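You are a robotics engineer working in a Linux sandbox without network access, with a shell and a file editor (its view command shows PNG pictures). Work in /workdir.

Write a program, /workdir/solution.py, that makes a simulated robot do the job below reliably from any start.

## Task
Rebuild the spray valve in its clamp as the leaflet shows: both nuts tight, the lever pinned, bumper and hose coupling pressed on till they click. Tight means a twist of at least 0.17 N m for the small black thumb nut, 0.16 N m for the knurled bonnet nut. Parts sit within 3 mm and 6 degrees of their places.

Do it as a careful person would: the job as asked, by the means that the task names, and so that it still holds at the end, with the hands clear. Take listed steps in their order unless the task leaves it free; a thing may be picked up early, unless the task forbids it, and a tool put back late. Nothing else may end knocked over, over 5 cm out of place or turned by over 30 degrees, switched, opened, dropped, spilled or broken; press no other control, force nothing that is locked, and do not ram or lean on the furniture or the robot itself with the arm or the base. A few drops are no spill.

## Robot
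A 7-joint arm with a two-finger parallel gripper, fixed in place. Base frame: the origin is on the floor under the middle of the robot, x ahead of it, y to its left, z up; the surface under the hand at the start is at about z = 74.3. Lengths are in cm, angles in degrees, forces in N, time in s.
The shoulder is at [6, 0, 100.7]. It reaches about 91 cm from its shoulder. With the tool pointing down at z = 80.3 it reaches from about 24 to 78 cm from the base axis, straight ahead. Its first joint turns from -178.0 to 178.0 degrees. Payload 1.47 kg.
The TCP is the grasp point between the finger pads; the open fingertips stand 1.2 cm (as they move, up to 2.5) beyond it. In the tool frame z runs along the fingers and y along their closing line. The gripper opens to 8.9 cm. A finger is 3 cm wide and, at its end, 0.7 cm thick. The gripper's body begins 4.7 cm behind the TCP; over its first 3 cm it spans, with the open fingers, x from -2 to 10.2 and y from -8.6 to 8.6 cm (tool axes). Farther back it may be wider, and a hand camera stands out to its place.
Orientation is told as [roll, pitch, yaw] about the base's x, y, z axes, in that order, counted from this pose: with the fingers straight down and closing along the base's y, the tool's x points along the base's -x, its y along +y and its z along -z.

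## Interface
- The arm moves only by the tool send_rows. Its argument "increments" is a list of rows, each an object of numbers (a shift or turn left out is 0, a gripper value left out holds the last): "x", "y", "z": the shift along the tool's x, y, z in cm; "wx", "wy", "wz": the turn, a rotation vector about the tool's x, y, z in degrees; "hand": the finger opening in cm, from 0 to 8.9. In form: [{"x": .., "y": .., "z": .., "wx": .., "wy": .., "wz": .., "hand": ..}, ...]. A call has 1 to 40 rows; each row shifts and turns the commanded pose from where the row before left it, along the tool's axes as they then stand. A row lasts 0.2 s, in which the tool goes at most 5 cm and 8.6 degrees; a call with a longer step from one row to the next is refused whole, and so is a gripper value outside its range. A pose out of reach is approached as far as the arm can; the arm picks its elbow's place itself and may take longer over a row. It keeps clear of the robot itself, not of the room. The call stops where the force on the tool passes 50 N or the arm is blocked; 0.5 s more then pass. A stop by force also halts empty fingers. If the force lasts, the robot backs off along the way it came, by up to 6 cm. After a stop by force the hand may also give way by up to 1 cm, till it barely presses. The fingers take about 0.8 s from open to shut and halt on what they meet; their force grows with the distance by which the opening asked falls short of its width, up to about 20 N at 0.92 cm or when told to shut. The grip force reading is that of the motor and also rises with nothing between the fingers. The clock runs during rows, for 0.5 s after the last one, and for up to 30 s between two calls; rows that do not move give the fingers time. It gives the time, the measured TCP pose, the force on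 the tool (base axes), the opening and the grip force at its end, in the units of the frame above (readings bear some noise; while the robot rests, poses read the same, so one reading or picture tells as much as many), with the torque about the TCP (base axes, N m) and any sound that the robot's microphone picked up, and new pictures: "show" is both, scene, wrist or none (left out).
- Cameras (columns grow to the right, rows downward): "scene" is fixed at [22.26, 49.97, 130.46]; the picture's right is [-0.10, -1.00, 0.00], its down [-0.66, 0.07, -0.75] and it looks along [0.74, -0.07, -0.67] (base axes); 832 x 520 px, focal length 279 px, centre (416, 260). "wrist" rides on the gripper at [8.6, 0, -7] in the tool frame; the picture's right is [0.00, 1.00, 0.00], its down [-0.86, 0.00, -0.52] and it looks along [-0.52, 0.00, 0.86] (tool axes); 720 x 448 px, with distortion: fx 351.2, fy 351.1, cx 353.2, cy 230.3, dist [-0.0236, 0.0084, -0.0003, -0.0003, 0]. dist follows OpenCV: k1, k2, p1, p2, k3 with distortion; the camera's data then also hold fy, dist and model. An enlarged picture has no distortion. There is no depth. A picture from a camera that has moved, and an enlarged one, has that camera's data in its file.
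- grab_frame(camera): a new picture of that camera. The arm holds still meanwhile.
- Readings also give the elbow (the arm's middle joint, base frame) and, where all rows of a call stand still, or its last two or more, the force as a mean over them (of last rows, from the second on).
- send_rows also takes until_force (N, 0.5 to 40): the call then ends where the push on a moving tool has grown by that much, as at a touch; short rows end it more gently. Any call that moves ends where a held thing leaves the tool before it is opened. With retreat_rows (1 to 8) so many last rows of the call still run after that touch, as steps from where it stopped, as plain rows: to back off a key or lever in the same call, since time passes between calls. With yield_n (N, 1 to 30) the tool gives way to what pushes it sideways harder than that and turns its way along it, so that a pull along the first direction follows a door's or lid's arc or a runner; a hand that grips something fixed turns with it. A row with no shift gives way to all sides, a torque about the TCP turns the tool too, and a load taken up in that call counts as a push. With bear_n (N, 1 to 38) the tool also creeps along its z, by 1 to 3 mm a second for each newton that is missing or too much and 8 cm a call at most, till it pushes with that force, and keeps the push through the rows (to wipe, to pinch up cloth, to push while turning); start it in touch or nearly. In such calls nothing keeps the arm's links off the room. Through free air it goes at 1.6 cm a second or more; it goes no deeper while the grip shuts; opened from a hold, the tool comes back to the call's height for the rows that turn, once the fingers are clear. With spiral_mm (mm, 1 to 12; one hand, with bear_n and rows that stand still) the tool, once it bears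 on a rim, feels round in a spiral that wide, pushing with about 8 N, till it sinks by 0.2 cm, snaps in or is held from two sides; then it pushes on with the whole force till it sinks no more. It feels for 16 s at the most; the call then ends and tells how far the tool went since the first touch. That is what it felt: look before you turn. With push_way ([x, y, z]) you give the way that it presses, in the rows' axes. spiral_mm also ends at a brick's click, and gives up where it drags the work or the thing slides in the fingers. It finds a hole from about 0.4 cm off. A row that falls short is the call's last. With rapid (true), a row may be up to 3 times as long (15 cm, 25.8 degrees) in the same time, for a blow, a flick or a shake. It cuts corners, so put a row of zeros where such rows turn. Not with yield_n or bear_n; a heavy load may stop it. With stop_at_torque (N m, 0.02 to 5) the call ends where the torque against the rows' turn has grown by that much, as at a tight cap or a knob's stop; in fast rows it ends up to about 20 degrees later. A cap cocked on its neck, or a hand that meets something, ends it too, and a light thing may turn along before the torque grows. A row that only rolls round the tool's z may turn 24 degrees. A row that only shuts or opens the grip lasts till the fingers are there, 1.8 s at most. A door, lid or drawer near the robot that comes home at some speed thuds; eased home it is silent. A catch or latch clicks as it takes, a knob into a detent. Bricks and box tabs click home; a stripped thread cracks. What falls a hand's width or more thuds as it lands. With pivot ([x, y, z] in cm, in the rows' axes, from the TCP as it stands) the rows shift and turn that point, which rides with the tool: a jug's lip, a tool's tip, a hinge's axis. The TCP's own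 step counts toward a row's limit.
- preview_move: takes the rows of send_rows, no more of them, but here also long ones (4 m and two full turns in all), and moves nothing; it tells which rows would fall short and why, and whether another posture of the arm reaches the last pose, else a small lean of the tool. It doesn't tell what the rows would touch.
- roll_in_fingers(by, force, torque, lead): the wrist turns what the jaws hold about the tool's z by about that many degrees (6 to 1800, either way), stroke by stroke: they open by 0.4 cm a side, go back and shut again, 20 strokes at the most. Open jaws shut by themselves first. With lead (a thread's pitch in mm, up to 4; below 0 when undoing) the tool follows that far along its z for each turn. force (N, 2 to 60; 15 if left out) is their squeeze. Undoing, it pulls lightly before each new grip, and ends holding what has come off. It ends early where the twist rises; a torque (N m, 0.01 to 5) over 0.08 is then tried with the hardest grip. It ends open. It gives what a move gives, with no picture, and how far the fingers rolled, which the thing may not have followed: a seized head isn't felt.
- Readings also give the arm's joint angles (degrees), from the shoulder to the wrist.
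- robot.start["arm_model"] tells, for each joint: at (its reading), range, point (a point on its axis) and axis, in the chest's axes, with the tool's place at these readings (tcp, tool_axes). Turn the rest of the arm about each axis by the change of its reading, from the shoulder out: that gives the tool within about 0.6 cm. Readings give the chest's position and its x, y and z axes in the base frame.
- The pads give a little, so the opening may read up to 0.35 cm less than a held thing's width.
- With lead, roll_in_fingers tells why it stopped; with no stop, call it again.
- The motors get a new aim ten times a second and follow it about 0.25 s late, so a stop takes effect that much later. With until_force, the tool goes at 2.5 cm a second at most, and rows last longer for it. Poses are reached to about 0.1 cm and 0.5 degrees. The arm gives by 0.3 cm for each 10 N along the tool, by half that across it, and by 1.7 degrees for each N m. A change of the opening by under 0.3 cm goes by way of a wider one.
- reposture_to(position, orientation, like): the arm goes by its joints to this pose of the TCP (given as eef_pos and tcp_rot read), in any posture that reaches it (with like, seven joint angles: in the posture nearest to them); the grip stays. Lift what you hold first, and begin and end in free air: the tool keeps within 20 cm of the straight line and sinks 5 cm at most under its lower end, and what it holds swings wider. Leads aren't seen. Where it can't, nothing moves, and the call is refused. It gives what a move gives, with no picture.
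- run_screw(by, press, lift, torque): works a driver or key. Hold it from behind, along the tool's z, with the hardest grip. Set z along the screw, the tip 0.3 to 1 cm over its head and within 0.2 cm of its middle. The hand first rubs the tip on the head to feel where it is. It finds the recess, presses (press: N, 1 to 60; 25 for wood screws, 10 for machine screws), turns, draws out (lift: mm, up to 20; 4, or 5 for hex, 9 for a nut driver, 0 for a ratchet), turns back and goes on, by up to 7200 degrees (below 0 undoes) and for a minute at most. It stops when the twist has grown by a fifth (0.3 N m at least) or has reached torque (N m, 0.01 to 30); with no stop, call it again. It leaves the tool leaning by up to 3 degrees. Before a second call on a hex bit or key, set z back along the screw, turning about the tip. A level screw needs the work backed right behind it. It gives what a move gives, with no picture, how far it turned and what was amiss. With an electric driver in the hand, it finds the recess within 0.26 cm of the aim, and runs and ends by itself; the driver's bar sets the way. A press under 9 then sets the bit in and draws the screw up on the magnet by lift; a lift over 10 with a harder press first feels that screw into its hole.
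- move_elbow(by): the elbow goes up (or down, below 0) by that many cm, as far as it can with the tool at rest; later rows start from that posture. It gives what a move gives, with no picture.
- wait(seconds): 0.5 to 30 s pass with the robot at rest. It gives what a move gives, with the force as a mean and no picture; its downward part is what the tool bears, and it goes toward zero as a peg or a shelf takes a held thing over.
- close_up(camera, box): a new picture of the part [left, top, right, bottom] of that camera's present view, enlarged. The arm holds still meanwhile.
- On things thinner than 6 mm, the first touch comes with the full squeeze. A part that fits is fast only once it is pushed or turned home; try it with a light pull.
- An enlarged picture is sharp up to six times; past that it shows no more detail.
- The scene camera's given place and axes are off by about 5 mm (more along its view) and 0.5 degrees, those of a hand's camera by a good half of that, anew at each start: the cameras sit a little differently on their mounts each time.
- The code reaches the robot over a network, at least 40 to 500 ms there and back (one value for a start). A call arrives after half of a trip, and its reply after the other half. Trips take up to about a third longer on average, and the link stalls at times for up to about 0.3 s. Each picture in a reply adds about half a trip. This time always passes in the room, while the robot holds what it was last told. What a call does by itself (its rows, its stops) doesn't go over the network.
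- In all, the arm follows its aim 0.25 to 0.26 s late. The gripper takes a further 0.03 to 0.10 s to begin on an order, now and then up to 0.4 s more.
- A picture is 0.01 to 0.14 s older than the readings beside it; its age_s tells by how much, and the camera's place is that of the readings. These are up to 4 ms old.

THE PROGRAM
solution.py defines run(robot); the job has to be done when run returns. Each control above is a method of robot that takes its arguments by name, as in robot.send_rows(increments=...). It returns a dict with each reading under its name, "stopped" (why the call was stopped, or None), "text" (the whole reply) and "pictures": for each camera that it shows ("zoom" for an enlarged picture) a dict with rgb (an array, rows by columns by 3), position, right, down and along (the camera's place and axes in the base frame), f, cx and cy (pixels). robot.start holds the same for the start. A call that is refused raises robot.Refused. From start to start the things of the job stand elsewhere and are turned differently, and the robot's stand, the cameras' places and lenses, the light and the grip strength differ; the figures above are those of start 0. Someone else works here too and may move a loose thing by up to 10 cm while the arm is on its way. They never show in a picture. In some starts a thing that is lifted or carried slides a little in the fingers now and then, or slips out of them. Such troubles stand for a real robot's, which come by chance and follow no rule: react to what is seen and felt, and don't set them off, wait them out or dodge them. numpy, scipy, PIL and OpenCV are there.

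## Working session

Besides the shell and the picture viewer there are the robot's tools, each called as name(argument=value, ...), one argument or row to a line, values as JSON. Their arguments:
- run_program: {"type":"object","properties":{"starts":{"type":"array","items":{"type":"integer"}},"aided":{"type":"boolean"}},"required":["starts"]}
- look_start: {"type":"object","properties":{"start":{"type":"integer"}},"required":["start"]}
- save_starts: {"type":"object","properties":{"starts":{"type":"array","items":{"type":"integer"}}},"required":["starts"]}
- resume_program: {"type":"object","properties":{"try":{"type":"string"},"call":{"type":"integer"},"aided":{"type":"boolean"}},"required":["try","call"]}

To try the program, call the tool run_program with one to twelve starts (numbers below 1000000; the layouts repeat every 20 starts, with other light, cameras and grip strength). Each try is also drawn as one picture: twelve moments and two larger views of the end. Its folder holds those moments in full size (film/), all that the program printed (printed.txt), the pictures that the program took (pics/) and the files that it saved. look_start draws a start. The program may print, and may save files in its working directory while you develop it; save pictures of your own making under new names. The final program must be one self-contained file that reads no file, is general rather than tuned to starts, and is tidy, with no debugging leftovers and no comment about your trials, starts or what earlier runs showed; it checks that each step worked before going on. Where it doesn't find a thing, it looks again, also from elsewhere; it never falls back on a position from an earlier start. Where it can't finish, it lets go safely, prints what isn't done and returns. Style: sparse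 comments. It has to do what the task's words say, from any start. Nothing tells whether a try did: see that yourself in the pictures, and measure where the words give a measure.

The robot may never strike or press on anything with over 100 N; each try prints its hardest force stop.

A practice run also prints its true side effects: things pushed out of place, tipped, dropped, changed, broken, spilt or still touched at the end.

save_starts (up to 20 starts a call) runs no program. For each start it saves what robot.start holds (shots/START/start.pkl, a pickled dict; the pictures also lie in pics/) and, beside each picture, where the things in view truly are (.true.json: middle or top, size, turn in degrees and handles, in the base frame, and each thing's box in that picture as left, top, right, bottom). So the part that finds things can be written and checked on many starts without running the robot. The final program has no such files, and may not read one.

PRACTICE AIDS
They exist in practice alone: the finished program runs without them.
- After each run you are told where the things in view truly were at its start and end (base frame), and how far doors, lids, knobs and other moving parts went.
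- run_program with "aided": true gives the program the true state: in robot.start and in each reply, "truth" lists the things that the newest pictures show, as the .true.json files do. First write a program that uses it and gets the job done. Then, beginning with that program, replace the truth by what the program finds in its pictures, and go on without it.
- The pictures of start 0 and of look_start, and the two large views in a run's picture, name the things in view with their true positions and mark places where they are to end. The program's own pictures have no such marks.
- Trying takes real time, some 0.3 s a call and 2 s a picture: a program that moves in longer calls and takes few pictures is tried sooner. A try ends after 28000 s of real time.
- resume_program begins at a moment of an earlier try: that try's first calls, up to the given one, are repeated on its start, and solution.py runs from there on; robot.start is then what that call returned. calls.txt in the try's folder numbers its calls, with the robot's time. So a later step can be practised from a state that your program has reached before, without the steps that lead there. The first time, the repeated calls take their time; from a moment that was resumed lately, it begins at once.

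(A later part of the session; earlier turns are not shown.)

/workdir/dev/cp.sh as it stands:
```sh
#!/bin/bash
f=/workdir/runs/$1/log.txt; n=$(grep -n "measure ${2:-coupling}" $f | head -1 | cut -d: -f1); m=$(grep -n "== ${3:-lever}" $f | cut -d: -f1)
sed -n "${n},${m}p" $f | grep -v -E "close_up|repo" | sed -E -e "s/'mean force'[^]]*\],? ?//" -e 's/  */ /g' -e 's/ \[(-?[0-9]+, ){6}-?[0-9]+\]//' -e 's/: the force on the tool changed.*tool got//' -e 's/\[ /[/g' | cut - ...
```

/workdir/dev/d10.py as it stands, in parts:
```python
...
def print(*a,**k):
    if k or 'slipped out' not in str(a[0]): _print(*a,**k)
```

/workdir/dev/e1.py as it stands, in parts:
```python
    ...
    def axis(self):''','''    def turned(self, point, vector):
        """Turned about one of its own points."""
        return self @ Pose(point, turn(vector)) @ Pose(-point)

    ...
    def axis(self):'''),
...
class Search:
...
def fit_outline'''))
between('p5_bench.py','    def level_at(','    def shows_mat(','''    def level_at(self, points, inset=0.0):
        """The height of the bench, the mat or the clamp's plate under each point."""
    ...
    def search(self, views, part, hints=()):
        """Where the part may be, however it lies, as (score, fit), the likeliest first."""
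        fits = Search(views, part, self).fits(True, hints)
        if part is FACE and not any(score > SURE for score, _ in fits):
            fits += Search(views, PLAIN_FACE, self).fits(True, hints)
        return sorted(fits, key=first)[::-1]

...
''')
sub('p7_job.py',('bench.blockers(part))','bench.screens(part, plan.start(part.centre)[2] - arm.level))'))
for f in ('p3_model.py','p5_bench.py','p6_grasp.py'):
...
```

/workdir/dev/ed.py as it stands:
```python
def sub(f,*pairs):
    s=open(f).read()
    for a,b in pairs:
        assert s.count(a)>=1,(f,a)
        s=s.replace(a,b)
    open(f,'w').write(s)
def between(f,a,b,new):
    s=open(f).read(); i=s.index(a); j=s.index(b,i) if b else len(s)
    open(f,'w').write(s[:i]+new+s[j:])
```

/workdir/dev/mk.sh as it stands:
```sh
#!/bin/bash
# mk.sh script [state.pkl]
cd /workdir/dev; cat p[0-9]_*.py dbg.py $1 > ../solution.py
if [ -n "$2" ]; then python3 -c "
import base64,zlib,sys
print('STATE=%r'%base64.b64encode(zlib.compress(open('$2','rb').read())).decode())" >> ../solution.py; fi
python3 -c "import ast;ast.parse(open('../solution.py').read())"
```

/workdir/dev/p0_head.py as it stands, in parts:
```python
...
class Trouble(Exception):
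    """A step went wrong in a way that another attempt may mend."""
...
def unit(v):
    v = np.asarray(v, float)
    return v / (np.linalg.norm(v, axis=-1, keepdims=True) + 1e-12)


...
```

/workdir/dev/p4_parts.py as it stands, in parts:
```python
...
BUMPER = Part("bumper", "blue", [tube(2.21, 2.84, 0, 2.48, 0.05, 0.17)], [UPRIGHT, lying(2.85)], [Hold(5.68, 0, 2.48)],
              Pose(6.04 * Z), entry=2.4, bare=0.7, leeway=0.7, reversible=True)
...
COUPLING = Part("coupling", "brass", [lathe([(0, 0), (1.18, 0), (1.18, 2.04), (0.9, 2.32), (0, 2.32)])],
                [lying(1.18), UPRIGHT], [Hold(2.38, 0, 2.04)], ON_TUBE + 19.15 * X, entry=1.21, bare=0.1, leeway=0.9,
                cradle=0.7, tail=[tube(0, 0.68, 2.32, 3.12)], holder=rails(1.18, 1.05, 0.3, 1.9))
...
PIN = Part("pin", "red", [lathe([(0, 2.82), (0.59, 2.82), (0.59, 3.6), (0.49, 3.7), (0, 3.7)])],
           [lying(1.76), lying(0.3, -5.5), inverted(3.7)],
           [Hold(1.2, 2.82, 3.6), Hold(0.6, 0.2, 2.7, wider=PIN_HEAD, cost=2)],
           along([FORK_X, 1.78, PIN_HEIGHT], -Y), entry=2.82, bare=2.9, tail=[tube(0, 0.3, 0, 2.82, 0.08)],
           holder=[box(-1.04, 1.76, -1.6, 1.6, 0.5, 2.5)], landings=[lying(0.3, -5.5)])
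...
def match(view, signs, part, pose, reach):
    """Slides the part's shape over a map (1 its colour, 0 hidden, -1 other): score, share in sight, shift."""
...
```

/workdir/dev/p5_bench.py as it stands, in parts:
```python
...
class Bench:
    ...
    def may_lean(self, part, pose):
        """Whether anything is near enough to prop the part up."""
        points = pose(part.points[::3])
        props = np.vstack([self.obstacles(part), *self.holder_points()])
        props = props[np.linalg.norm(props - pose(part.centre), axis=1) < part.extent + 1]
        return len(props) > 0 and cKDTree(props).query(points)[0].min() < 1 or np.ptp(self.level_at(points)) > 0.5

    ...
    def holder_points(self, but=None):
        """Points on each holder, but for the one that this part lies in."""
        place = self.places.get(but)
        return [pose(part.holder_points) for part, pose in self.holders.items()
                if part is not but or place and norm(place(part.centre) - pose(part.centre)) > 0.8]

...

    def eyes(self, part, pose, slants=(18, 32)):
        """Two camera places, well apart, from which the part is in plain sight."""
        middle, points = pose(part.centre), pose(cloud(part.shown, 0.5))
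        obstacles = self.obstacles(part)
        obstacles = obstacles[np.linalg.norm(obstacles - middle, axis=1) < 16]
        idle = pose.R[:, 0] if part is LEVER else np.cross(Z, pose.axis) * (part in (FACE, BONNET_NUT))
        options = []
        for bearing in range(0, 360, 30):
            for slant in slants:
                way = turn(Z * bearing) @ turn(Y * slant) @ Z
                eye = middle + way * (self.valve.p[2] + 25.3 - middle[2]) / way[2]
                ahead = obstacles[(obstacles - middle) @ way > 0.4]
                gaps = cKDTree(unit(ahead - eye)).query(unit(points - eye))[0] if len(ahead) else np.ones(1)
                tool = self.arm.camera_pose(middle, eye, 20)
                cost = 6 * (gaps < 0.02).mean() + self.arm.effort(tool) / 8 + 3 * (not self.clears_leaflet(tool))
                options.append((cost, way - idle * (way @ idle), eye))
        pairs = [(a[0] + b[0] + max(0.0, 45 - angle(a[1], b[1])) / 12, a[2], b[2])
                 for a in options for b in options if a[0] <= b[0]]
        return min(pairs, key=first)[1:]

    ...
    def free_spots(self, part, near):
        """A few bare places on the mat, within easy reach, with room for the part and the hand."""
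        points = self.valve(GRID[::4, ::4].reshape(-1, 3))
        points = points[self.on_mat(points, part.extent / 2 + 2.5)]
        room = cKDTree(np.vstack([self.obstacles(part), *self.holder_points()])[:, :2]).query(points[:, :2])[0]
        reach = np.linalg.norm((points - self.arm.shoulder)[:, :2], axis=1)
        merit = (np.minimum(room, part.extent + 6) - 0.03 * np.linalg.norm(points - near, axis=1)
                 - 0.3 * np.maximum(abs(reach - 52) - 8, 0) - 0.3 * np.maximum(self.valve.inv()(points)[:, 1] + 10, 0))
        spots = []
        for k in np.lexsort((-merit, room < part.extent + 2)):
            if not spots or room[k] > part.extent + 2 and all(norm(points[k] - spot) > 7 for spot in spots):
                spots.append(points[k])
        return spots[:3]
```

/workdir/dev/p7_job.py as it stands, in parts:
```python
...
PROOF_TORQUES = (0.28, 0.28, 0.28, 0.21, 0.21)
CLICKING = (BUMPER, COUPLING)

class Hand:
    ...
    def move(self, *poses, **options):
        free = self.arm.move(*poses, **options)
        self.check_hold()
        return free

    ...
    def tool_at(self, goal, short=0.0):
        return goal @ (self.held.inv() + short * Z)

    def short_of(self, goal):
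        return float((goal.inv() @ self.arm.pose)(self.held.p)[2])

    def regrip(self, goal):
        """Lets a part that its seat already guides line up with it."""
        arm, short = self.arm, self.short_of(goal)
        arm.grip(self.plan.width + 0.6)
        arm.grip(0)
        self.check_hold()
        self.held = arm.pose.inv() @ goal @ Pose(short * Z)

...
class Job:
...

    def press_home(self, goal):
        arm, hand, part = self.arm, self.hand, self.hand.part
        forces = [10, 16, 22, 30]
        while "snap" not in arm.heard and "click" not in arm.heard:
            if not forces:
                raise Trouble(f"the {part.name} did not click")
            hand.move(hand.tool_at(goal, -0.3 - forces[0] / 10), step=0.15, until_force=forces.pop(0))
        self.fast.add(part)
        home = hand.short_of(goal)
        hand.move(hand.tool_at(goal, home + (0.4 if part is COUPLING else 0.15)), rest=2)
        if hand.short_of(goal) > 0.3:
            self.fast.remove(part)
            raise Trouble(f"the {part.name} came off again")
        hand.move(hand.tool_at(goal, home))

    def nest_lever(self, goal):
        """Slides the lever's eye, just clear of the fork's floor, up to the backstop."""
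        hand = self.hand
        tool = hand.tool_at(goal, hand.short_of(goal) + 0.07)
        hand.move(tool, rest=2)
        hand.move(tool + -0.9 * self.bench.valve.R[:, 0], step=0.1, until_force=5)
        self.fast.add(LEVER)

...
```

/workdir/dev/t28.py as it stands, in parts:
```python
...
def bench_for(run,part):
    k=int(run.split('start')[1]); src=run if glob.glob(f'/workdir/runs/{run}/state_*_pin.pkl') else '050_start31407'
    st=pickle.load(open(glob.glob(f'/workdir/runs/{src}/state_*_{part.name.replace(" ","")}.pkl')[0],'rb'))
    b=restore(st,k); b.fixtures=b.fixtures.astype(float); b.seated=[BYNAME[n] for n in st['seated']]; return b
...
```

View /tmp/a.png

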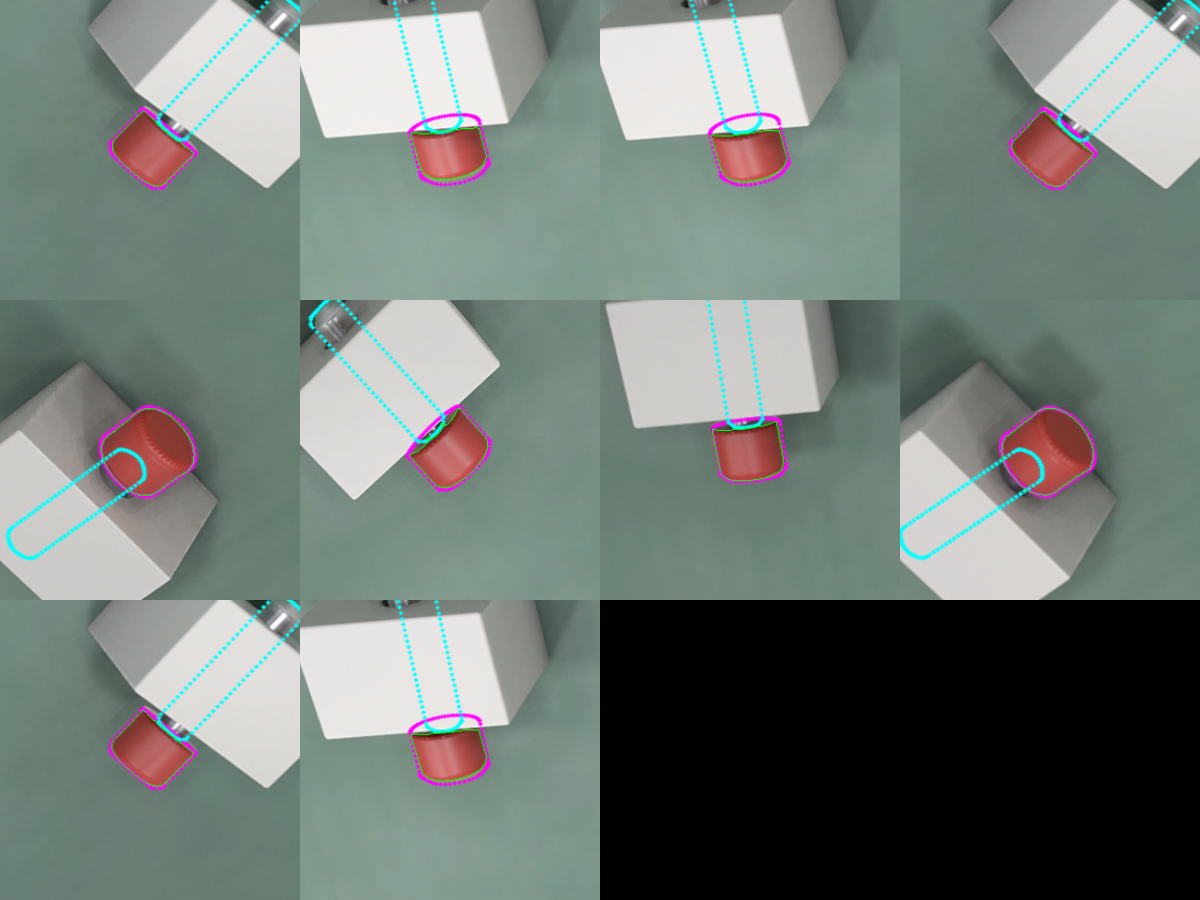

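```bash
cd /workdir/dev; python3 - <<'E'
from ed import *
sub('p5_bench.py',("""        obstacles = self.obstacles(part)
        obstacles = obstacles[np.linalg""","""        obstacles = self.surroundings(part)
        obstacles = obstacles[np.linalg"""),
("props = np.vstack([self.obstacles(part), *self.holder_points()])","props = self.surroundings(part)"),
("cKDTree(np.vstack([self.obstacles(part), *self.holder_points()])[:, :2])","cKDTree(self.surroundings(part)[:, :2])"),
("""    def eyes(self, part""",'''    def surroundings(self, part):
        """Like obstacles, but with the part's own holder."""
        return np.vstack([self.obstacles(part), *self.holder_points()])

    def eyes(self, part'''))
sub('p7_job.py',("CLICKING = (BUMPER, COUPLING)","CLICKING = {BUMPER: 8, COUPLING: 14}        # the push that brings each from its click to its stop"))
between('p7_job.py',"    def press_home","    def nest_lever",'''    def press_home(self, goal):
        """Presses the part on till it clicks, tries it with a light pull and presses it up to its stop."""
        arm, hand, part = self.arm, self.hand, self.hand.part
        forces = [10, 16, 22, 30]
        while "snap" not in arm.heard and "click" not in arm.heard:
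            if not forces:
                raise Trouble(f"the {part.name} did not click")
            hand.press(goal, forces.pop(0))
        self.fast.add(part)
        home = hand.short_of(goal)
        hand.move(hand.tool_at(goal, home + 0.6), step=0.05, until_force=3)
        if hand.short_of(goal) > home + 0.3:
            self.fast.remove(part)
            raise Trouble(f"the {part.name} came off again")
        hand.press(goal, CLICKING[part])

''')
sub('p7_job.py',("""    def regrip(self, goal):""","""    def press(self, goal, force):
        self.move(self.tool_at(goal, min(self.short_of(goal), 0) - 0.4 - force / 9), step=0.15, until_force=force)

    def regrip(self, goal):"""))
E
cat > t29.py <<'E'
from t28 import *
for run in sorted(os.path.basename(r) for r in glob.glob('/workdir/runs/041_*')+glob.glob('/workdir/runs/050_*')):
    b=bench_for(run,PIN); p=b.places[PIN]
    print(run,(p.axis@b.valve.R).round(1),[round(float(unit(e-p(PIN.centre))@p.axis),2) for e in b.eyes(PIN,p)])
E
OPENBLAS_NUM_THREADS=1 python3 t29.py; ./mk.sh d0.py; grep -n -B12 -A6 "TROUBLE" ../runs/050_start31407/log.txt | grep -E "#" | cut -c1-150; grep -E "plan sleeve|measure sleeve|short sleeve" ../runs/050_start31407/log.txt | sed 's/  */ /g' | cut -c1-150 | head -14
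```

```text
041_start1000 [ 0. -1. -0.] [0.34, 0.35]
041_start1001 [-0. -1. -0.] [0.36, 0.35]
041_start1002 [ 0. -1. -0.] [0.44, 0.24]
041_start1003 [-0. -1.  0.] [0.49, 0.31]
041_start1005 [-0. -1.  0.] [0.39, 0.38]
041_start1006 [-0. -1.  0.] [0.46, 0.48]
041_start1007 [ 0. -1.  0.] [0.39, 0.38]
041_start1008 [-0.  -1.   0.1] [0.43, 0.41]
041_start1009 [-0. -1. -0.] [0.36, 0.39]
041_start1011 [ 0. -1. -0.] [0.35, 0.37]
041_start1012 [ 0. -1. -0.] [0.35, 0.38]
041_start1014 [ 0. -1. -0.] [0.36, 0.33]
050_start31401 [ 0.1 -1.  -0. ] [0.34, 0.39]
050_start31407 [-0.  -1.   0.1] [0.41, 0.43]
050_start31411 [-0. -1.  0.] [0.38, 0.37]
422-  # short sleeve 6.8 side [ 0.05 -0.08] F [-2.9  0.7  1.6]
426-  # short sleeve 6.9 side [ 0.03 -0.14] F [-2.8  1.1 -1.3]
431-  # short sleeve 6.86 side [-0.33  0.06] F [ 2.2 -1.6  1.1]
433:  # TROUBLE the sleeve did not go in
 # plan sleeve cost 0.5 at [26.09 -8.45 1.34] ax [1. 0. 0.] tilts 0 0 grasp [2.12 0. 3.32] way [0. 0. 0.]
 # measure sleeve q0.82 L17.0 [-0.07 -0.02 0. ] [0. 0. 0.] true-fit [0.09 0.02 0.17] {'tilt': 90}
 # measure sleeve q0.85 L17.0 [-0.07 -0.02 0. ] [ 0. 0.3 -0. ] true-fit [0.08 0.03 0.16] {'tilt': 90}
 # short sleeve 6.71 side [-0.07 -0.07] F [-3. 0.1 0.2]
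 # short sleeve 6.85 side [0.06 0.01] F [-2. -0.1 0.5]
 # short sleeve 6.77 side [-0.05 0.01] F [-1.9 -1.3 1.3]
 # short sleeve 6.81 side [-0.01 0.06] F [-1.9 -1.5 1.8]
 # short sleeve 6.76 side [-0.04 -0.07] F [-0.5 0.8 1.2]
 # short sleeve 6.84 side [ 0.06 -0.01] F [-4.4 -1.8 0.1]
 # short sleeve 6.83 side [0.02 0.04] F [-4.5 -0.8 0.4]
 # short sleeve 6.78 side [-0.01 0.02] F [-2.7 -2.3 0.8]
 # short sleeve 6.69 side [-0.11 -0.02] F [-1.4 0.1 1.6]
 # short sleeve 6.8 side [ 0.03 -0.08] F [-3.1 0.5 1.5]
 # short sleeve 6.77 side [-0.1 0.09] F [-0.6 -2.5 1.5]
```

```bash
cd /workdir; python3 - <<'E'
import glob,re,collections
cnt=collections.defaultdict(list)
for f in sorted(glob.glob('runs/041*/log.txt')+glob.glob('runs/050*/log.txt')):
    part=None
    for l in open(f):
        m=re.match(r'\s*# measure ([a-z ]+) q',l)
        if m:
            part=m[1]
            if not cnt[part] or cnt[part][-1]: cnt[part].append(0)
        elif part and re.search(r'until_force: %d}'%(10 if part=='sleeve' else 6),l): cnt[part][-1]+=1
for k,v in cnt.items(): print(k.ljust(11),v)
E
awk 'NR>=345 && NR<=433' runs/050_start31407/log.txt | grep "until_force: 10" | sed -E -e 's/  */ /g' -e 's/ Mz.*//' -e 's/send \{.*\}//' -e 's/\[ /[/g'; awk 'NR>433' runs/050_start31407/log.txt | grep -B1 -E "(plan|measure|short|at_seat) sleeve" | grep -v -E "close_up|^--" | sed -E -e 's/  */ /g' -e 's/ Mz.*//' | cut -c1-140; grep -h -B1 "short sleeve" runs/041*/log.txt | grep -v "^--" | sed -E -e 's/  */ /g' -e 's/ F .*//' -e 's/.*send \{.*\}//' | paste - - | cut -c1-120
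```

```text
gasket      [1, 1, 1, 1, 1, 1, 1, 1, 1, 1, 1, 1, 1, 1, 1]
spray face  [1, 1, 1, 2, 1, 2, 1, 1, 1, 2, 1, 1, 1, 2, 2]
thumb nut   [1, 1, 1, 1, 1, 1, 1, 1, 1, 1, 1, 1, 1, 1, 1]
bumper      [2, 1, 1, 1, 1, 1, 1, 2, 1, 1, 1, 1, 1, 1, 1]
spring      [1, 2, 1, 1, 1, 1, 1, 1, 1, 1, 1, 1, 1, 1, 1]
stem        [2, 2, 1, 1, 2, 1, 1, 1, 2, 1, 2, 1, 1, 2, 1]
bonnet nut  [1, 1, 1, 1, 1, 1, 1, 1, 1, 1, 1, 1, 1, 1, 1]
sleeve      [2, 2, 3, 9, 3, 7, 2, 6, 10, 2, 3, 2, 2, 17, 2, 2]
coupling    [1, 3, 1, 1, 3, 3, 1, 3, 6, 1, 1, 1, 1, 1, 3]
lever       [1, 1, 1, 1, 1, 1, 1, 1, 1, 2, 1, 1, 2, 2, 1]
pin         [1, 1, 1, 1, 1, 1, 1, 1, 1, 1, 1, 1, 1, 1, 1]
292 772.4  [22.19 0.04 6.8 ] 179.8 [-0. -0.7] F [0.2 -0.1 -3. ]
295 776.6  [22.37 -0.03 6.87] -179.9 [-0. 0.3] F [0.5 0.1 -2. ]
299 782.1  [22.27 -0.05 6.79] 179.9 [0.4 -0.2] F [1.3 1.3 -1.9]
303 787.4  [22.32 -0.08 6.82] -179.9 [0. 0.] F [1.8 1.5 -1.9]
307 793.0  [22.27 0.06 6.79] 180.0 [-0.2 0. ] F [1.2 -0.8 -0.5]
310 797.1  [22.35 0. 6.88] -179.8 [-0.2 0.1] F [0.1 1.8 -4.4]
313 801.0  [22.34 -0.05 6.84] -179.9 [-0. 0.1] F [0.4 0.8 -4.5]
316 805.1  [22.27 -0.06 6.83] 179.9 [0.2 -0.3] F [0.8 2.3 -2.7]
320 810.5  [22.21 0. 6.7 ] 180.0 [-0.1 0.3] F [1.6 -0.1 -1.4]
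323 814.9  [22.3 0.08 6.86] -179.7 [-0.2 -0.1] F [1.5 -0.5 -3.1]
327 820.3  [22.28 -0.13 6.72] 179.8 [0.1 0.1] F [1.5 2.5 -0.6]
330 824.3  [22.34 -0.01 6.86] -179.8 [0.1 -0.1] F [0.1 0.1 -7.5]
333 828.5  [22.29 -0.08 6.8 ] 180.0 [-0. -0.2] F [1.1 1.5 -1.9]
336 832.9  [22.34 -0.14 6.73] 180.0 [0.1 0.3] F [1.5 1.3 -1. ]
340 838.2  [22.3 0.07 6.89] -179.9 [-0.2 -0.2] F [1.6 -0.7 -2.9]
343 842.2  [22.39 0.09 6.88] 179.8 [0.3 -0.5] F [-1.3 -1.1 -2.8]
347 847.8  [22.36 -0.12 6.51] 179.4 [0.1 -0.2] F [1.1 1.6 2.2]
 # at_seat sleeve 0.08/52 0.01/49 0.00/49 0.00/49 0.00/49 None None true [ 3.18 -12.91 -6.36] 90
 # inspect sleeve guess [ 9. -12.9 1.3] s0.77 [ 9.14 -13.01 1.34] tilt 90 true [ 9.27 -12.91 1.39] 90
 # plan sleeve cost 0.7 at [10.55 -9.91 1.34] ax [-0.42 -0.91 0. ] tilts 0 0 grasp [-2.12 0. 3.32] way [0. 0. 0.]
 # measure sleeve q0.78 L16.5 [ 0.12 -0.01 -0.01] [0. 0. 0.] true-fit [-0.14 0.03 0.01] {'tilt': 90}
 # measure sleeve q0.87 L16.4 [ 0.06 -0.01 -0.05] [0. 0.8 0. ] true-fit [-0.08 0.04 0.05] {'tilt': 90}
379 917.2 send {5, until_force: 10} [15.65 0.04 6.67] -0.1 [0. 0.] F [ 6.1 2.8 -1.1]
 # short sleeve 0.08 side [0.15 0.04] F [1.1 2.8 6.1]
 # at_seat sleeve 0.69/49 0.51/49 0.43/49 0.39/49 0.36/49 [ 0.09 0.05 -0.03] [ 0.2 -1.8 0. ] true [0.08 0.05 0.04] 90
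 [15.55 -0.05 6.62] 179.9 [-0. -0.1]	 # short sleeve -0.03 side [-0.02 0.03]
 [15.57 -0.03 6.62] 179.9 [-0. -0.1]	 # short sleeve -0.06 side [-0.03 -0.01]
 [22.2 -0.02 6.62] 179.8 [-0.1 -0.2]	 # short sleeve 6.59 side [-0.11 0.01]
 [22.39 0.02 6.75] -179.9 [0. 0.]	 # short sleeve 6.77 side [ 0.03 -0.02]
 [15.55 -0.02 6.63] -180.0 [0.1 0.4]	 # short sleeve -0.09 side [-0.06 0.01]
 [22.39 -0.09 6.7 ] 179.7 [ 0.1 -0.1]	 # short sleeve 6.63 side [-0.03 0.07]
 [22.48 0.01 6.74] -179.7 [0.1 0.4]	 # short sleeve 6.7 side [0.04 0.01]
 [22.22 -0.04 6.56] 179.9 [0. 0.7]	 # short sleeve 6.43 side [-0.12 0.04]
 [22.43 -0.08 6.69] 180.0 [0.1 0.2]	 # short sleeve 6.66 side [-0.03 0.08]
 [22.24 -0. 6.62] 179.9 [-0.2 0.2]	 # short sleeve 6.47 side [-0.1 0.01]
 [22.44 0.05 6.81] -179.8 [ 0.1 -0.2]	 # short sleeve 6.68 side [ 0.07 -0.04]
 [22.46 0.05 6.72] -179.8 [-0.2 0.7]	 # short sleeve 6.67 side [ 0.04 -0.02]
 [22.49 -0.06 6.74] 180.0 [0.3 0.7]	 # short sleeve 6.7 side [0.06 0.05]
 [15.59 0.08 6.63] 179.9 [-0.4 0.3]	 # short sleeve -0.19 side [-0.08 -0.07]
 [22.21 0. 6.58] 179.8 [0. 0.1]	 # short sleeve 6.58 side [-0.09 -0.03]
 [22.36 0.01 6.75] 180.0 [0. 0.]	 # short sleeve 6.73 side [ 0.08 -0.02]
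 [15.46 -0.04 6.58] -179.9 [-0. 0.1]	 # short sleeve -0.16 side [-0.09 0.03]
 [22.31 -0.04 6.62] 179.9 [ 0.3 -0.1]	 # short sleeve 6.66 side [-0.06 0.03]
 [22.37 -0.02 6.75] 179.9 [ 0.1 -0.1]	 # short sleeve 6.72 side [0.07 0.01]
 [22.31 -0.03 6.59] -179.9 [-0.2 0.3]	 # short sleeve 6.65 side [-0.07 0.05]
 [22.34 -0.08 6.62] 179.9 [-0.1 0.3]	 # short sleeve 6.68 side [-0.04 0.08]
 [22.34 0.05 6.66] 179.9 [0.1 0.1]	 # short sleeve 6.68 side [-0.01 -0.06]
 [22.43 -0. 6.73] -179.9 [0.2 0.2]	 # short sleeve 6.77 side [0.07 0. ]
 [15.55 -0.02 6.52] -179.8 [-0.3 0.7]	 # short sleeve -0.13 side [-0.11 0.05]
 [15.62 0.08 6.67] -180.0 [ 0. -0.1]	 # short sleeve -0.15 side [-0.12 -0.08]
 [22.29 -0.43 6.66] -0.3 [10.3 -0.6]	 # short sleeve 6.73 side [ 0.03 -0.03]
 [22.25 -0.37 6.63] 0.2 [10. -0.1]	 # short sleeve 6.67 side [ 0.04 -0.02]
 [22.34 -0.37 6.67] -0.1 [ 9.9 -0.2]	 # short sleeve 6.76 side [0.01 0. ]
 [22.39 -0.39 6.72] 0.1 [10.1 0.1]	 # short sleeve 6.8 side [-0.06 -0. ]
 [22.43 -0.45 6.71] -0.4 [9.6 0.1]	 # short sleeve 6.84 side [-0.06 -0.06]
 [15.58 -0.39 6.57] 0.2 [10.3 0.1]	 # short sleeve -0.01 side [ 0.09 -0.03]
 [22.25 -0.41 6.68] 179.8 [10.2 -0.7]	 # short sleeve 6.72 side [0.01 0. ]
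 [22.3 -0.41 6.64] 179.8 [10.2 0.1]	 # short sleeve 6.74 side [0.01 0. ]
 [22.22 -0.36 6.55] -179.9 [9.9 0.3]	 # short sleeve 6.65 side [-0.07 -0.01]
 [22.27 -0.38 6.65] 179.9 [ 9.9 -0.4]	 # short sleeve 6.73 side [-0.01 -0.01]
 [22.29 -0.41 6.61] -179.9 [9.9 0.2]	 # short sleeve 6.72 side [-0.01 0.03]
 [22.39 -0.39 6.73] 179.7 [ 9.9 -0.1]	 # short sleeve 6.84 side [ 0.09 -0.03]
 [22.17 -0.34 6.49] -179.7 [10.1 0.6]	 # short sleeve 6.59 side [-0.12 -0.01]
 [22.32 -0.44 6.69] 179.9 [10.3 -0.3]	 # short sleeve 6.77 side [0.05 0.03]
 [22.26 -0.36 6.57] -179.9 [9.8 0.1]	 # short sleeve 6.7 side [-0.06 -0. ]
 [15.48 -0.35 6.59] -179.9 [10. 0.1]	 # short sleeve -0.09 side [-0.04 -0.03]
 [15.57 0.02 6.65] 179.8 [-0.1 -0.2]	 # short sleeve -0.07 side [-0.02 -0.04]
 [22.11 -0.44 6.66] 179.7 [10. -0.1]	 # short sleeve 6.51 side [-0.08 0.04]
 [22.37 -0.45 6.79] 180.0 [10.3 -0.1]	 # short sleeve 6.77 side [0.05 0.03]
 [15.52 -0.37 6.65] -179.9 [9.9 0.4]	 # short sleeve -0.09 side [-0.07 -0.01]
 [15.44 -0.39 6.58] 179.8 [10.1 -0. ]	 # short sleeve -0.05 side [-0.03 0.01]
```

run_program(
  starts=[1014,31410,2010,31407,31401,2019],
  aided=true,
)

```text
start 1014: the program ran to its end; ended at 973 s after 408 calls; force stops 0; side effects: none; picture: runs/054_start1014/film.png
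truly, at the start (base frame, cm): face gasket middle [46.4, 29.7, 74.5], turned -31.0 degrees; spray face middle [55.5, 29.3, 74.7], turned 52.0 degrees; valve spring middle [47.5, 21.3, 75.2], turned -173.0 degrees; valve stem middle [48.6, 41.8, 75.7], turned 67.0 degrees; grip sleeve middle [71.0, 11.6, 75.6], turned 45.0 degrees; squeeze lever middle [75.8, 33.5, 74.9], turned -39.0 degrees; pivot pin middle [61.6, 14.1, 76.1], turned -45.0 degrees; small black thumb nut middle [54.0, 13.1, 74.9], turned -60.0 degrees; rubber bumper middle [34.9, 28.1, 75.4], turned -90.0 degrees; knurled bonnet nut middle [60.2, 43.1, 75.0], turned -16.0 degrees; hose coupling middle [66.4, 5.7, 75.5], turned -135.0 degrees
truly, at the end (base frame, cm): spray face middle [56.2, 38.5, 82.2], turned -72.0 degrees; valve stem middle [63.2, 31.4, 81.3], turned -91.0 degrees; grip sleeve middle [67.2, 27.4, 78.8], turned 45.0 degrees; squeeze lever middle [64.1, 30.6, 83.2], turned -45.0 degrees; pivot pin middle [59.9, 34.6, 83.3], turned -45.0 degrees; small black thumb nut middle [56.1, 38.5, 83.3], turned -129.0 degrees; rubber bumper middle [56.1, 38.5, 81.6], turned 0.0 degrees; knurled bonnet nut middle [63.2, 31.4, 81.0], turned -108.0 degrees; hose coupling middle [70.7, 23.9, 78.8], turned 44.0 degrees; spray valve leaflet middle [82.5, 51.6, 87.3], turned -54.0 degrees
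The valve is rebuilt.

start 31410: the program ran to its end; ended at 1193 s after 530 calls; force stops 0; side effects: none; picture: runs/054_start31410/film.png
truly, at the start (base frame, cm): face gasket middle [42.2, -13.4, 74.5], turned -95.0 degrees; spray face middle [50.8, -29.6, 74.7], turned -85.0 degrees; valve spring middle [34.9, -48.3, 74.9], turned 36.0 degrees; valve stem middle [54.3, -40.7, 75.7], turned -67.0 degrees; grip sleeve middle [48.4, -47.0, 75.6], turned 0.0 degrees; squeeze lever middle [48.3, -16.5, 74.9], turned 88.0 degrees; pivot pin middle [43.6, -38.5, 76.1], turned -90.0 degrees; small black thumb nut middle [37.1, -6.2, 74.9], turned -167.0 degrees; rubber bumper middle [65.1, -8.7, 75.5], turned 102.0 degrees; knurled bonnet nut middle [68.0, -17.8, 75.0], turned 109.0 degrees; hose coupling middle [41.0, -47.9, 75.5], turned 180.0 degrees
truly, at the end (base frame, cm): face gasket middle [56.8, -17.5, 81.5], turned -179.0 degrees; spray face middle [56.9, -17.5, 82.2], turned -136.0 degrees; grip sleeve middle [56.9, -33.1, 78.7], turned 0.0 degrees; squeeze lever middle [56.9, -28.7, 83.2], turned -90.0 degrees; pivot pin middle [56.8, -22.9, 83.3], turned -90.0 degrees; small black thumb nut middle [56.9, -17.5, 83.3], turned 114.0 degrees; rubber bumper middle [56.9, -17.5, 81.6], turned -12.0 degrees; knurled bonnet nut middle [56.9, -27.5, 81.0], turned 45.0 degrees; spray valve leaflet middle [84.1, -25.0, 87.3], turned -90.0 degrees
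Trouble: the lever slipped out.
The valve is rebuilt.

start 2010: the program ran to its end; ended at 1118 s after 498 calls; force stops 0; side effects: none; picture: runs/054_start2010/film.png
truly, at the start (base frame, cm): face gasket middle [42.2, -13.4, 74.5], turned -95.0 degrees; spray face middle [50.8, -29.6, 74.7], turned -85.0 degrees; valve spring middle [34.9, -48.3, 74.9], turned 36.0 degrees; valve stem middle [54.3, -40.7, 75.7], turned -67.0 degrees; grip sleeve middle [48.4, -47.0, 75.6], turned 0.0 degrees; squeeze lever middle [48.3, -16.5, 74.9], turned 88.0 degrees; pivot pin middle [43.6, -38.5, 76.1], turned -90.0 degrees; small black thumb nut middle [37.1, -6.2, 74.9], turned -167.0 degrees; rubber bumper middle [65.1, -8.7, 75.5], turned 102.0 degrees; knurled bonnet nut middle [68.0, -17.8, 75.0], turned 109.0 degrees; hose coupling middle [41.0, -47.9, 75.5], turned 180.0 degrees
truly, at the end (base frame, cm): spray face middle [57.0, -17.5, 82.2], turned -110.0 degrees; grip sleeve middle [56.9, -33.1, 78.8], turned 0.0 degrees; squeeze lever middle [56.8, -28.7, 83.2], turned -91.0 degrees; pivot pin middle [56.8, -22.9, 83.3], turned -90.0 degrees; small black thumb nut middle [56.9, -17.5, 83.3], turned 107.0 degrees; rubber bumper middle [56.9, -17.5, 81.6], turned -6.0 degrees; knurled bonnet nut middle [56.9, -27.5, 81.0], turned -66.0 degrees; spray valve leaflet middle [84.1, -25.0, 87.3], turned -90.0 degrees
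Trouble: the spray face is no longer where it was.
The valve is rebuilt.

start 31407: the program ran to its end; ended at 949 s after 394 calls; force stops 0; side effects: none; picture: runs/054_start31407/film.png
truly, at the start (base frame, cm): face gasket middle [35.6, 39.2, 75.3], turned -45.0 degrees; spray face middle [52.6, 21.4, 74.7], turned -50.0 degrees; valve spring middle [47.7, 16.8, 74.9], turned 54.0 degrees; valve stem middle [54.2, 7.7, 75.4], turned -164.0 degrees; grip sleeve middle [67.4, 15.1, 75.6], turned 45.0 degrees; squeeze lever middle [75.5, 11.5, 74.6], turned -141.0 degrees; pivot pin middle [58.1, 17.7, 76.1], turned -45.0 degrees; small black thumb nut middle [41.3, 34.1, 74.9], turned -124.0 degrees; rubber bumper middle [57.9, 50.1, 75.5], turned -129.0 degrees; knurled bonnet nut middle [53.1, 29.4, 75.0], turned 24.0 degrees; hose coupling middle [62.9, 9.2, 75.5], turned -135.0 degrees
truly, at the end (base frame, cm): spray face middle [52.6, 42.0, 82.2], turned -55.0 degrees; valve stem middle [59.7, 34.9, 81.3], turned 123.0 degrees; grip sleeve middle [63.7, 31.0, 78.7], turned -135.0 degrees; squeeze lever middle [60.5, 34.1, 83.2], turned -45.0 degrees; pivot pin middle [56.3, 38.1, 83.3], turned -45.0 degrees; small black thumb nut middle [52.6, 42.0, 83.3], turned 92.0 degrees; rubber bumper middle [52.6, 42.0, 81.6], turned -29.0 degrees; knurled bonnet nut middle [59.7, 34.9, 81.0], turned -120.0 degrees; hose coupling middle [67.2, 27.4, 78.8], turned -129.0 degrees; spray valve leaflet middle [74.5, 53.9, 87.3], turned -45.0 degrees
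The valve is rebuilt.

start 31401: the program ran to its end; ended at 964 s after 388 calls; force stops 0; side effects: none; picture: runs/054_start31401/film.png
truly, at the start (base frame, cm): face gasket middle [28.8, 44.3, 74.5], turned -53.0 degrees; spray face middle [39.4, 37.3, 74.7], turned 44.0 degrees; valve spring middle [32.2, 48.3, 75.2], turned 161.0 degrees; valve stem middle [46.8, 49.5, 75.7], turned 47.0 degrees; grip sleeve middle [49.7, 25.7, 75.6], turned 45.0 degrees; squeeze lever middle [59.2, 32.3, 74.9], turned 179.0 degrees; pivot pin middle [40.4, 28.3, 76.1], turned -45.0 degrees; small black thumb nut middle [28.2, 32.7, 74.9], turned 84.0 degrees; rubber bumper middle [33.8, 59.7, 75.5], turned 165.0 degrees; knurled bonnet nut middle [52.1, 43.7, 75.0], turned 12.0 degrees; hose coupling middle [45.2, 19.8, 75.5], turned -135.0 degrees; rinse jet middle [3.8, 85.8, 75.0], turned -45.0 degrees
truly, at the end (base frame, cm): spray face middle [34.9, 52.5, 82.2], turned -16.0 degrees; valve stem middle [42.0, 45.5, 81.3], turned -9.0 degrees; grip sleeve middle [46.0, 41.6, 78.8], turned 46.0 degrees; squeeze lever middle [42.9, 44.7, 83.2], turned -45.0 degrees; pivot pin middle [38.7, 48.7, 83.3], turned -45.0 degrees; small black thumb nut middle [34.9, 52.6, 83.3], turned -7.0 degrees; rubber bumper middle [34.9, 52.6, 81.6], turned -153.0 degrees; knurled bonnet nut middle [42.0, 45.5, 81.0], turned 109.0 degrees; hose coupling middle [49.5, 38.0, 78.8], turned -140.0 degrees; spray valve leaflet middle [59.3, 65.0, 87.3], turned -51.0 degrees
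Trouble: the thumb nut is no longer where it was.
The valve is rebuilt.

start 2019: the program ran to its end; ended at 1204 s after 506 calls; force stops 0; side effects: none; picture: runs/054_start2019/film.png
truly, at the start (base frame, cm): face gasket middle [41.2, -12.8, 75.3], turned -87.0 degrees; spray face middle [63.4, -28.6, 74.7], turned 27.0 degrees; valve spring middle [36.1, -47.1, 74.9], turned -76.0 degrees; valve stem middle [55.1, -40.2, 75.7], turned -120.0 degrees; grip sleeve middle [48.4, -52.0, 75.6], turned 0.0 degrees; squeeze lever middle [35.8, -33.6, 74.7], turned -120.0 degrees; pivot pin middle [43.6, -43.5, 76.1], turned -90.0 degrees; small black thumb nut middle [44.8, -36.6, 74.9], turned 109.0 degrees; rubber bumper middle [36.1, -22.0, 75.5], turned 164.0 degrees; knurled bonnet nut middle [50.6, -27.9, 75.0], turned 162.0 degrees; hose coupling middle [41.0, -52.9, 75.5], turned 180.0 degrees
truly, at the end (base frame, cm): face gasket middle [56.9, -22.5, 81.5], turned -151.0 degrees; spray face middle [56.9, -22.5, 82.2], turned -21.0 degrees; grip sleeve middle [56.9, -38.1, 78.8], turned 0.0 degrees; squeeze lever middle [56.8, -33.7, 83.2], turned -91.0 degrees; pivot pin middle [56.8, -27.9, 83.3], turned -90.0 degrees; small black thumb nut middle [56.9, -22.5, 83.3], turned -12.0 degrees; rubber bumper middle [56.9, -22.5, 81.6], turned -77.0 degrees; knurled bonnet nut middle [56.9, -32.5, 81.0], turned -161.0 degrees; hose coupling middle [56.9, -43.1, 78.8], turned 179.0 degrees; spray valve leaflet middle [82.1, -33.1, 87.3], turned -89.0 degrees
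Trouble: the spring slipped out.
Trouble: the spring is no longer where it was.
The valve is rebuilt.
```

```bash
cd /workdir; cp dev/final_v1.py solution.py; grep -E "at_seat (coupling|bumper|lever)|inspect (pin|lever)" runs/054*/log.txt | sed -E 's/runs\/054_start//; s/\/log.txt: *#//; s/( [0-9.]+\/[0-9]+)+//; s/guess \[[^]]*\]//; s/  */ /g; s/\[ /[/g' | sort -k2,3 -s | cut -c1-120; dev/cp.sh 054_start1014 | grep -v -E "measure|short" | head -8 | cut -c1-130; dev/cp.sh 054_start1014 bumper spring | grep -v -E "measure|short" | head -6 | cut -c1-130
```

```text
1014 at_seat bumper [0. -0.01 0.06] [-0.3 0.3 -0. ] true [0.03 -0.03 -0.02] 0
2010 at_seat bumper [-0.01 -0. 0.03] [0. -0.6 0. ] true [0.16 -0.06 0.05] 0
2019 at_seat bumper [-0.03 0.01 0.03] [0.1 -0.3 -0. ] true [-0.01 0.12 0.05] 0
31401 at_seat bumper [-0.01 -0.01 0.02] [1.1 -0.7 0. ] true [0.03 0.02 0.04] 0
31407 at_seat bumper [0. -0.01 0.01] [-0.6 0.4 0. ] true [0.11 0. 0.01] 0
31410 at_seat bumper [0.02 -0. 0.08] [0.3 0.9 -0. ] true [0.13 -0.03 0.01] 0
1014 at_seat coupling [0.09 -0.01 -0.12] [0.5 -1.1 0. ] true [0.11 -0.03 -0.04] 90
2010 at_seat coupling [0.02 0. -0.06] [-0.9 -2.2 -0. ] true [0.04 -0.06 0.05] 90
2019 at_seat coupling [0.05 -0.04 -0.05] [-0.1 -0.1 0. ] true [0.04 0.08 -0.12] 90
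31401 at_seat coupling [0.02 0.01 -0.02] [-0.4 -4.2 -0. ] true [0.05 0.01 -0.04] 90
31407 at_seat coupling [-0.01 0.03 -0.02] [0. -0. -0.] true [0.08 0.04 0.04] 90
31410 at_seat coupling [-0.04 0.03 -0.01] [-1.1 -3.2 -0. ] true [0.08 0.01 0.02] 90
1014 at_seat lever [-0.05 0.08 -0.07] [-4.2 0.6 0.2] true [0.07 0.04 -0.16] 1
2010 at_seat lever [-0.14 0.09 -0.78] [1.1 10. 0.3] true [-0.64 0.04 -0.09] 10
2010 at_seat lever [-0.04 -0.22 -0.04] [6.1 0.7 -1.3] true [0.16 -0.16 -0.09] 1
2019 at_seat lever [-0.01 -0.17 -0.1 ] [4.2 0.7 -1.1] true [-0.01 -0. -0.09] 1
31401 at_seat lever [-0.02 0.02 -0.12] [-1. 0.7 -0.1] true [-0. 0.02 -0.1 ] 1
31407 at_seat lever [-0.01 0.02 -0.15] [-0.2 0.5 -0. ] true [0.08 0.02 -0.13] 1
31410 at_seat lever [-0.96 0.11 -0.62] [-2.3 9.9 0.5] true [-0.87 0.09 -0.13] 10
31410 at_seat lever None None true [0.37 -18.71 -8.43] 179
31410 at_seat lever [-0.05 0.01 -0.07] [6.3 0.7 -0.1] true [0.13 -0.01 -0.13] 1
1014 inspect lever s0.86 [17.44 10.34 0.57] tilt 0 true [17.49 10.36 0.56] 0
2010 inspect lever s0.90 [-1.06 -8.62 0.68] tilt 0 true [-0.84 -8.66 0.63] 0
2010 inspect lever s0.74 [10.63 -0. 9.79] tilt 168 true [10.56 0.04 8.93] 10
2010 inspect lever s0.83 [10.2 -16.13 0.58] tilt 180 true [10.36 -16.16 0.63] 180
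2010 inspect lever s0.78 [10.19 -16.13 0.58] tilt 180 true [10.36 -16.16 0.63] 180
2010 inspect lever s0.83 [12.91 -15.3 0.27] tilt 0 true [13.16 -15.36 0.63] 0
2010 inspect lever s0.86 [13.01 -15.31 0.7 ] tilt 1 true [13.16 -15.36 0.63] 0
2019 inspect lever s0.74 [11.03 -21.14 0.46] tilt 18 true [11.05 -21. 0.43] 12
31401 inspect lever s0.91 [31.48 2.82 0.67] tilt 1 true [31.57 2.84 0.62] 0
31407 inspect lever s0.78 [37.72 -5.33 0.34] tilt 1 true [37.87 -5.31 0.29] 0
31410 inspect lever s0.87 [-1.04 -8.62 0.57] tilt 0 true [-0.85 -8.63 0.59] 0
31410 inspect lever s0.73 [10.33 0.02 9.8 ] tilt 169 true [10.33 0.09 8.89] 10
31410 inspect lever s0.80 [10.81 -16.1 0.58] tilt 180 true [10.96 -16.11 0.59] 180
31410 inspect lever s0.54 [10.78 -16.06 0.58] tilt 180 true [10.96 -16.11 0.59] 180
31410 inspect lever s0.74 [11.39 -18.66 0.58] tilt 180 true [11.57 -18.71 0.59] 179
31410 inspect lever s0.54 [11.4 -18.66 0.58] tilt 180 true [11.57 -18.71 0.59] 179
31410 inspect lever s0.81 [11.43 -18.69 0.58] tilt 180 true [11.57 -18.71 0.59] 179
31410 inspect lever s0.88 [12.53 -15.27 0.57] tilt 0 true [12.66 -15.3 0.59] 0
31410 inspect lever s0.82 [12.5 -15.19 0.57] tilt 0 true [12.66 -15.3 0.59] 0
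1014 inspect pin s0.80 [21.03 -13.38 1.84] tilt 88 true [21.17 -13.4 1.76] 90
2010 inspect pin s0.64 [21.06 -13.38 1.76] tilt 90 true [21.16 -13.36 1.83] 90
2019 inspect pin s0.75 [21. -13.37 1.76] tilt 90 true [20.97 -13.22 1.83] 90
31401 inspect pin s0.84 [21.04 -13.32 1.76] tilt 90 true [21.09 -13.28 1.82] 90
31407 inspect pin s0.74 [21.05 -13.34 1.76] tilt 90 true [21.2 -13.26 1.79] 90
31410 inspect pin s0.70 [21.08 -13.32 1.76] tilt 90 true [21.16 -13.29 1.79] 90
336 836.3 send {3} [22.38 -0.3 6.66] 179.9 [10. -0.1] F [-0.4 -0.1 -0.5] Mz -0.03 w 2.38 20.8 
337 837.4 send {2} [22.4 -0.3 6.67] 179.9 [10. -0.1] F [-0.2 0.5 -1.5] Mz 0.01 w 2.38 20.4 
338 838.4 send {2} [22.3 -0.34 6.67] 179.9 [10. -0.1] F [0.4 -0.7 -0.9] Mz -0.01 w 2.38 20.3 
339 840.9 send {11, until_force: 6} [21.36 -0.39 6.55] 179.6 [10.1 -0.6] F [0.6 0.6 -0.4] Mz 0.02 w 2.38 20.9 stopped in row 9"}
340 843.1 send {15, until_force: 10} [21.27 -0.39 6.56] -179.9 [10. -0.2] F [1.4 1.1 -1.6] Mz 0.03 w 2.38 20.9 stopped in row 7"}
341 846.7 send {19, until_force: 16} [20.54 -0.4 6.66] 179.8 [10.2 -0.4] F [0.6 0.9 -1.3] Mz 0.0 w 2.38 20.9 stopped in row 14"}
342 848.1 send {14, until_force: 3} [20.57 -0.38 6.65] -179.7 [9.9 0.4] F [0.4 0.1 0.4] Mz 0.04 w 2.38 20.6 stopped in row 4"}
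343 850.8 send {15, until_force: 14} [20.53 -0.41 6.66] 179.3 [10.3 -0.4] F [1.1 0.7 -0.7] Mz 0.06 w 2.38 20.7 stopped in row 10"}
167 465.1 send {4} [-0.19 -0.09 11.81] -0.1 [-0. -10.] F [-0.4 -0.5 -0.6] Mz -0.04 w 5.67 20.7 
168 466.1 send {2} [-0.25 0.03 11.71] -0.1 [-0. -10.] F [0.1 0.4 0.5] Mz -0.01 w 5.67 20.5 
169 467.2 send {2} [-0.22 0.01 11.81] -0.2 [-0. -10.] F [0. 0.8 -0.1] Mz 0.01 w 5.67 20.4 
170 471.3 send {17, until_force: 6} [-0.31 0.01 9.1 ] -0.1 [-0.5 -10.1] F [0.1 0.5 0.8] Mz 0.02 w 5.67 20.4 stopped in row 17"}
171 472.5 send {14, until_force: 3} [-0.3 0. 9.1] -0.1 [-0.4 -10. ] F [0.2 2.9 -1.7] Mz -0.01 w 5.67 21.3 stopped in row 3"}
172 474.2 send {10, until_force: 8} [-0.3 0. 9.1] -0.1 [-0.3 -10. ] F [-0.3 0.8 -0.4] Mz 0.01 w 5.67 21.1 stopped in row 5"}
```

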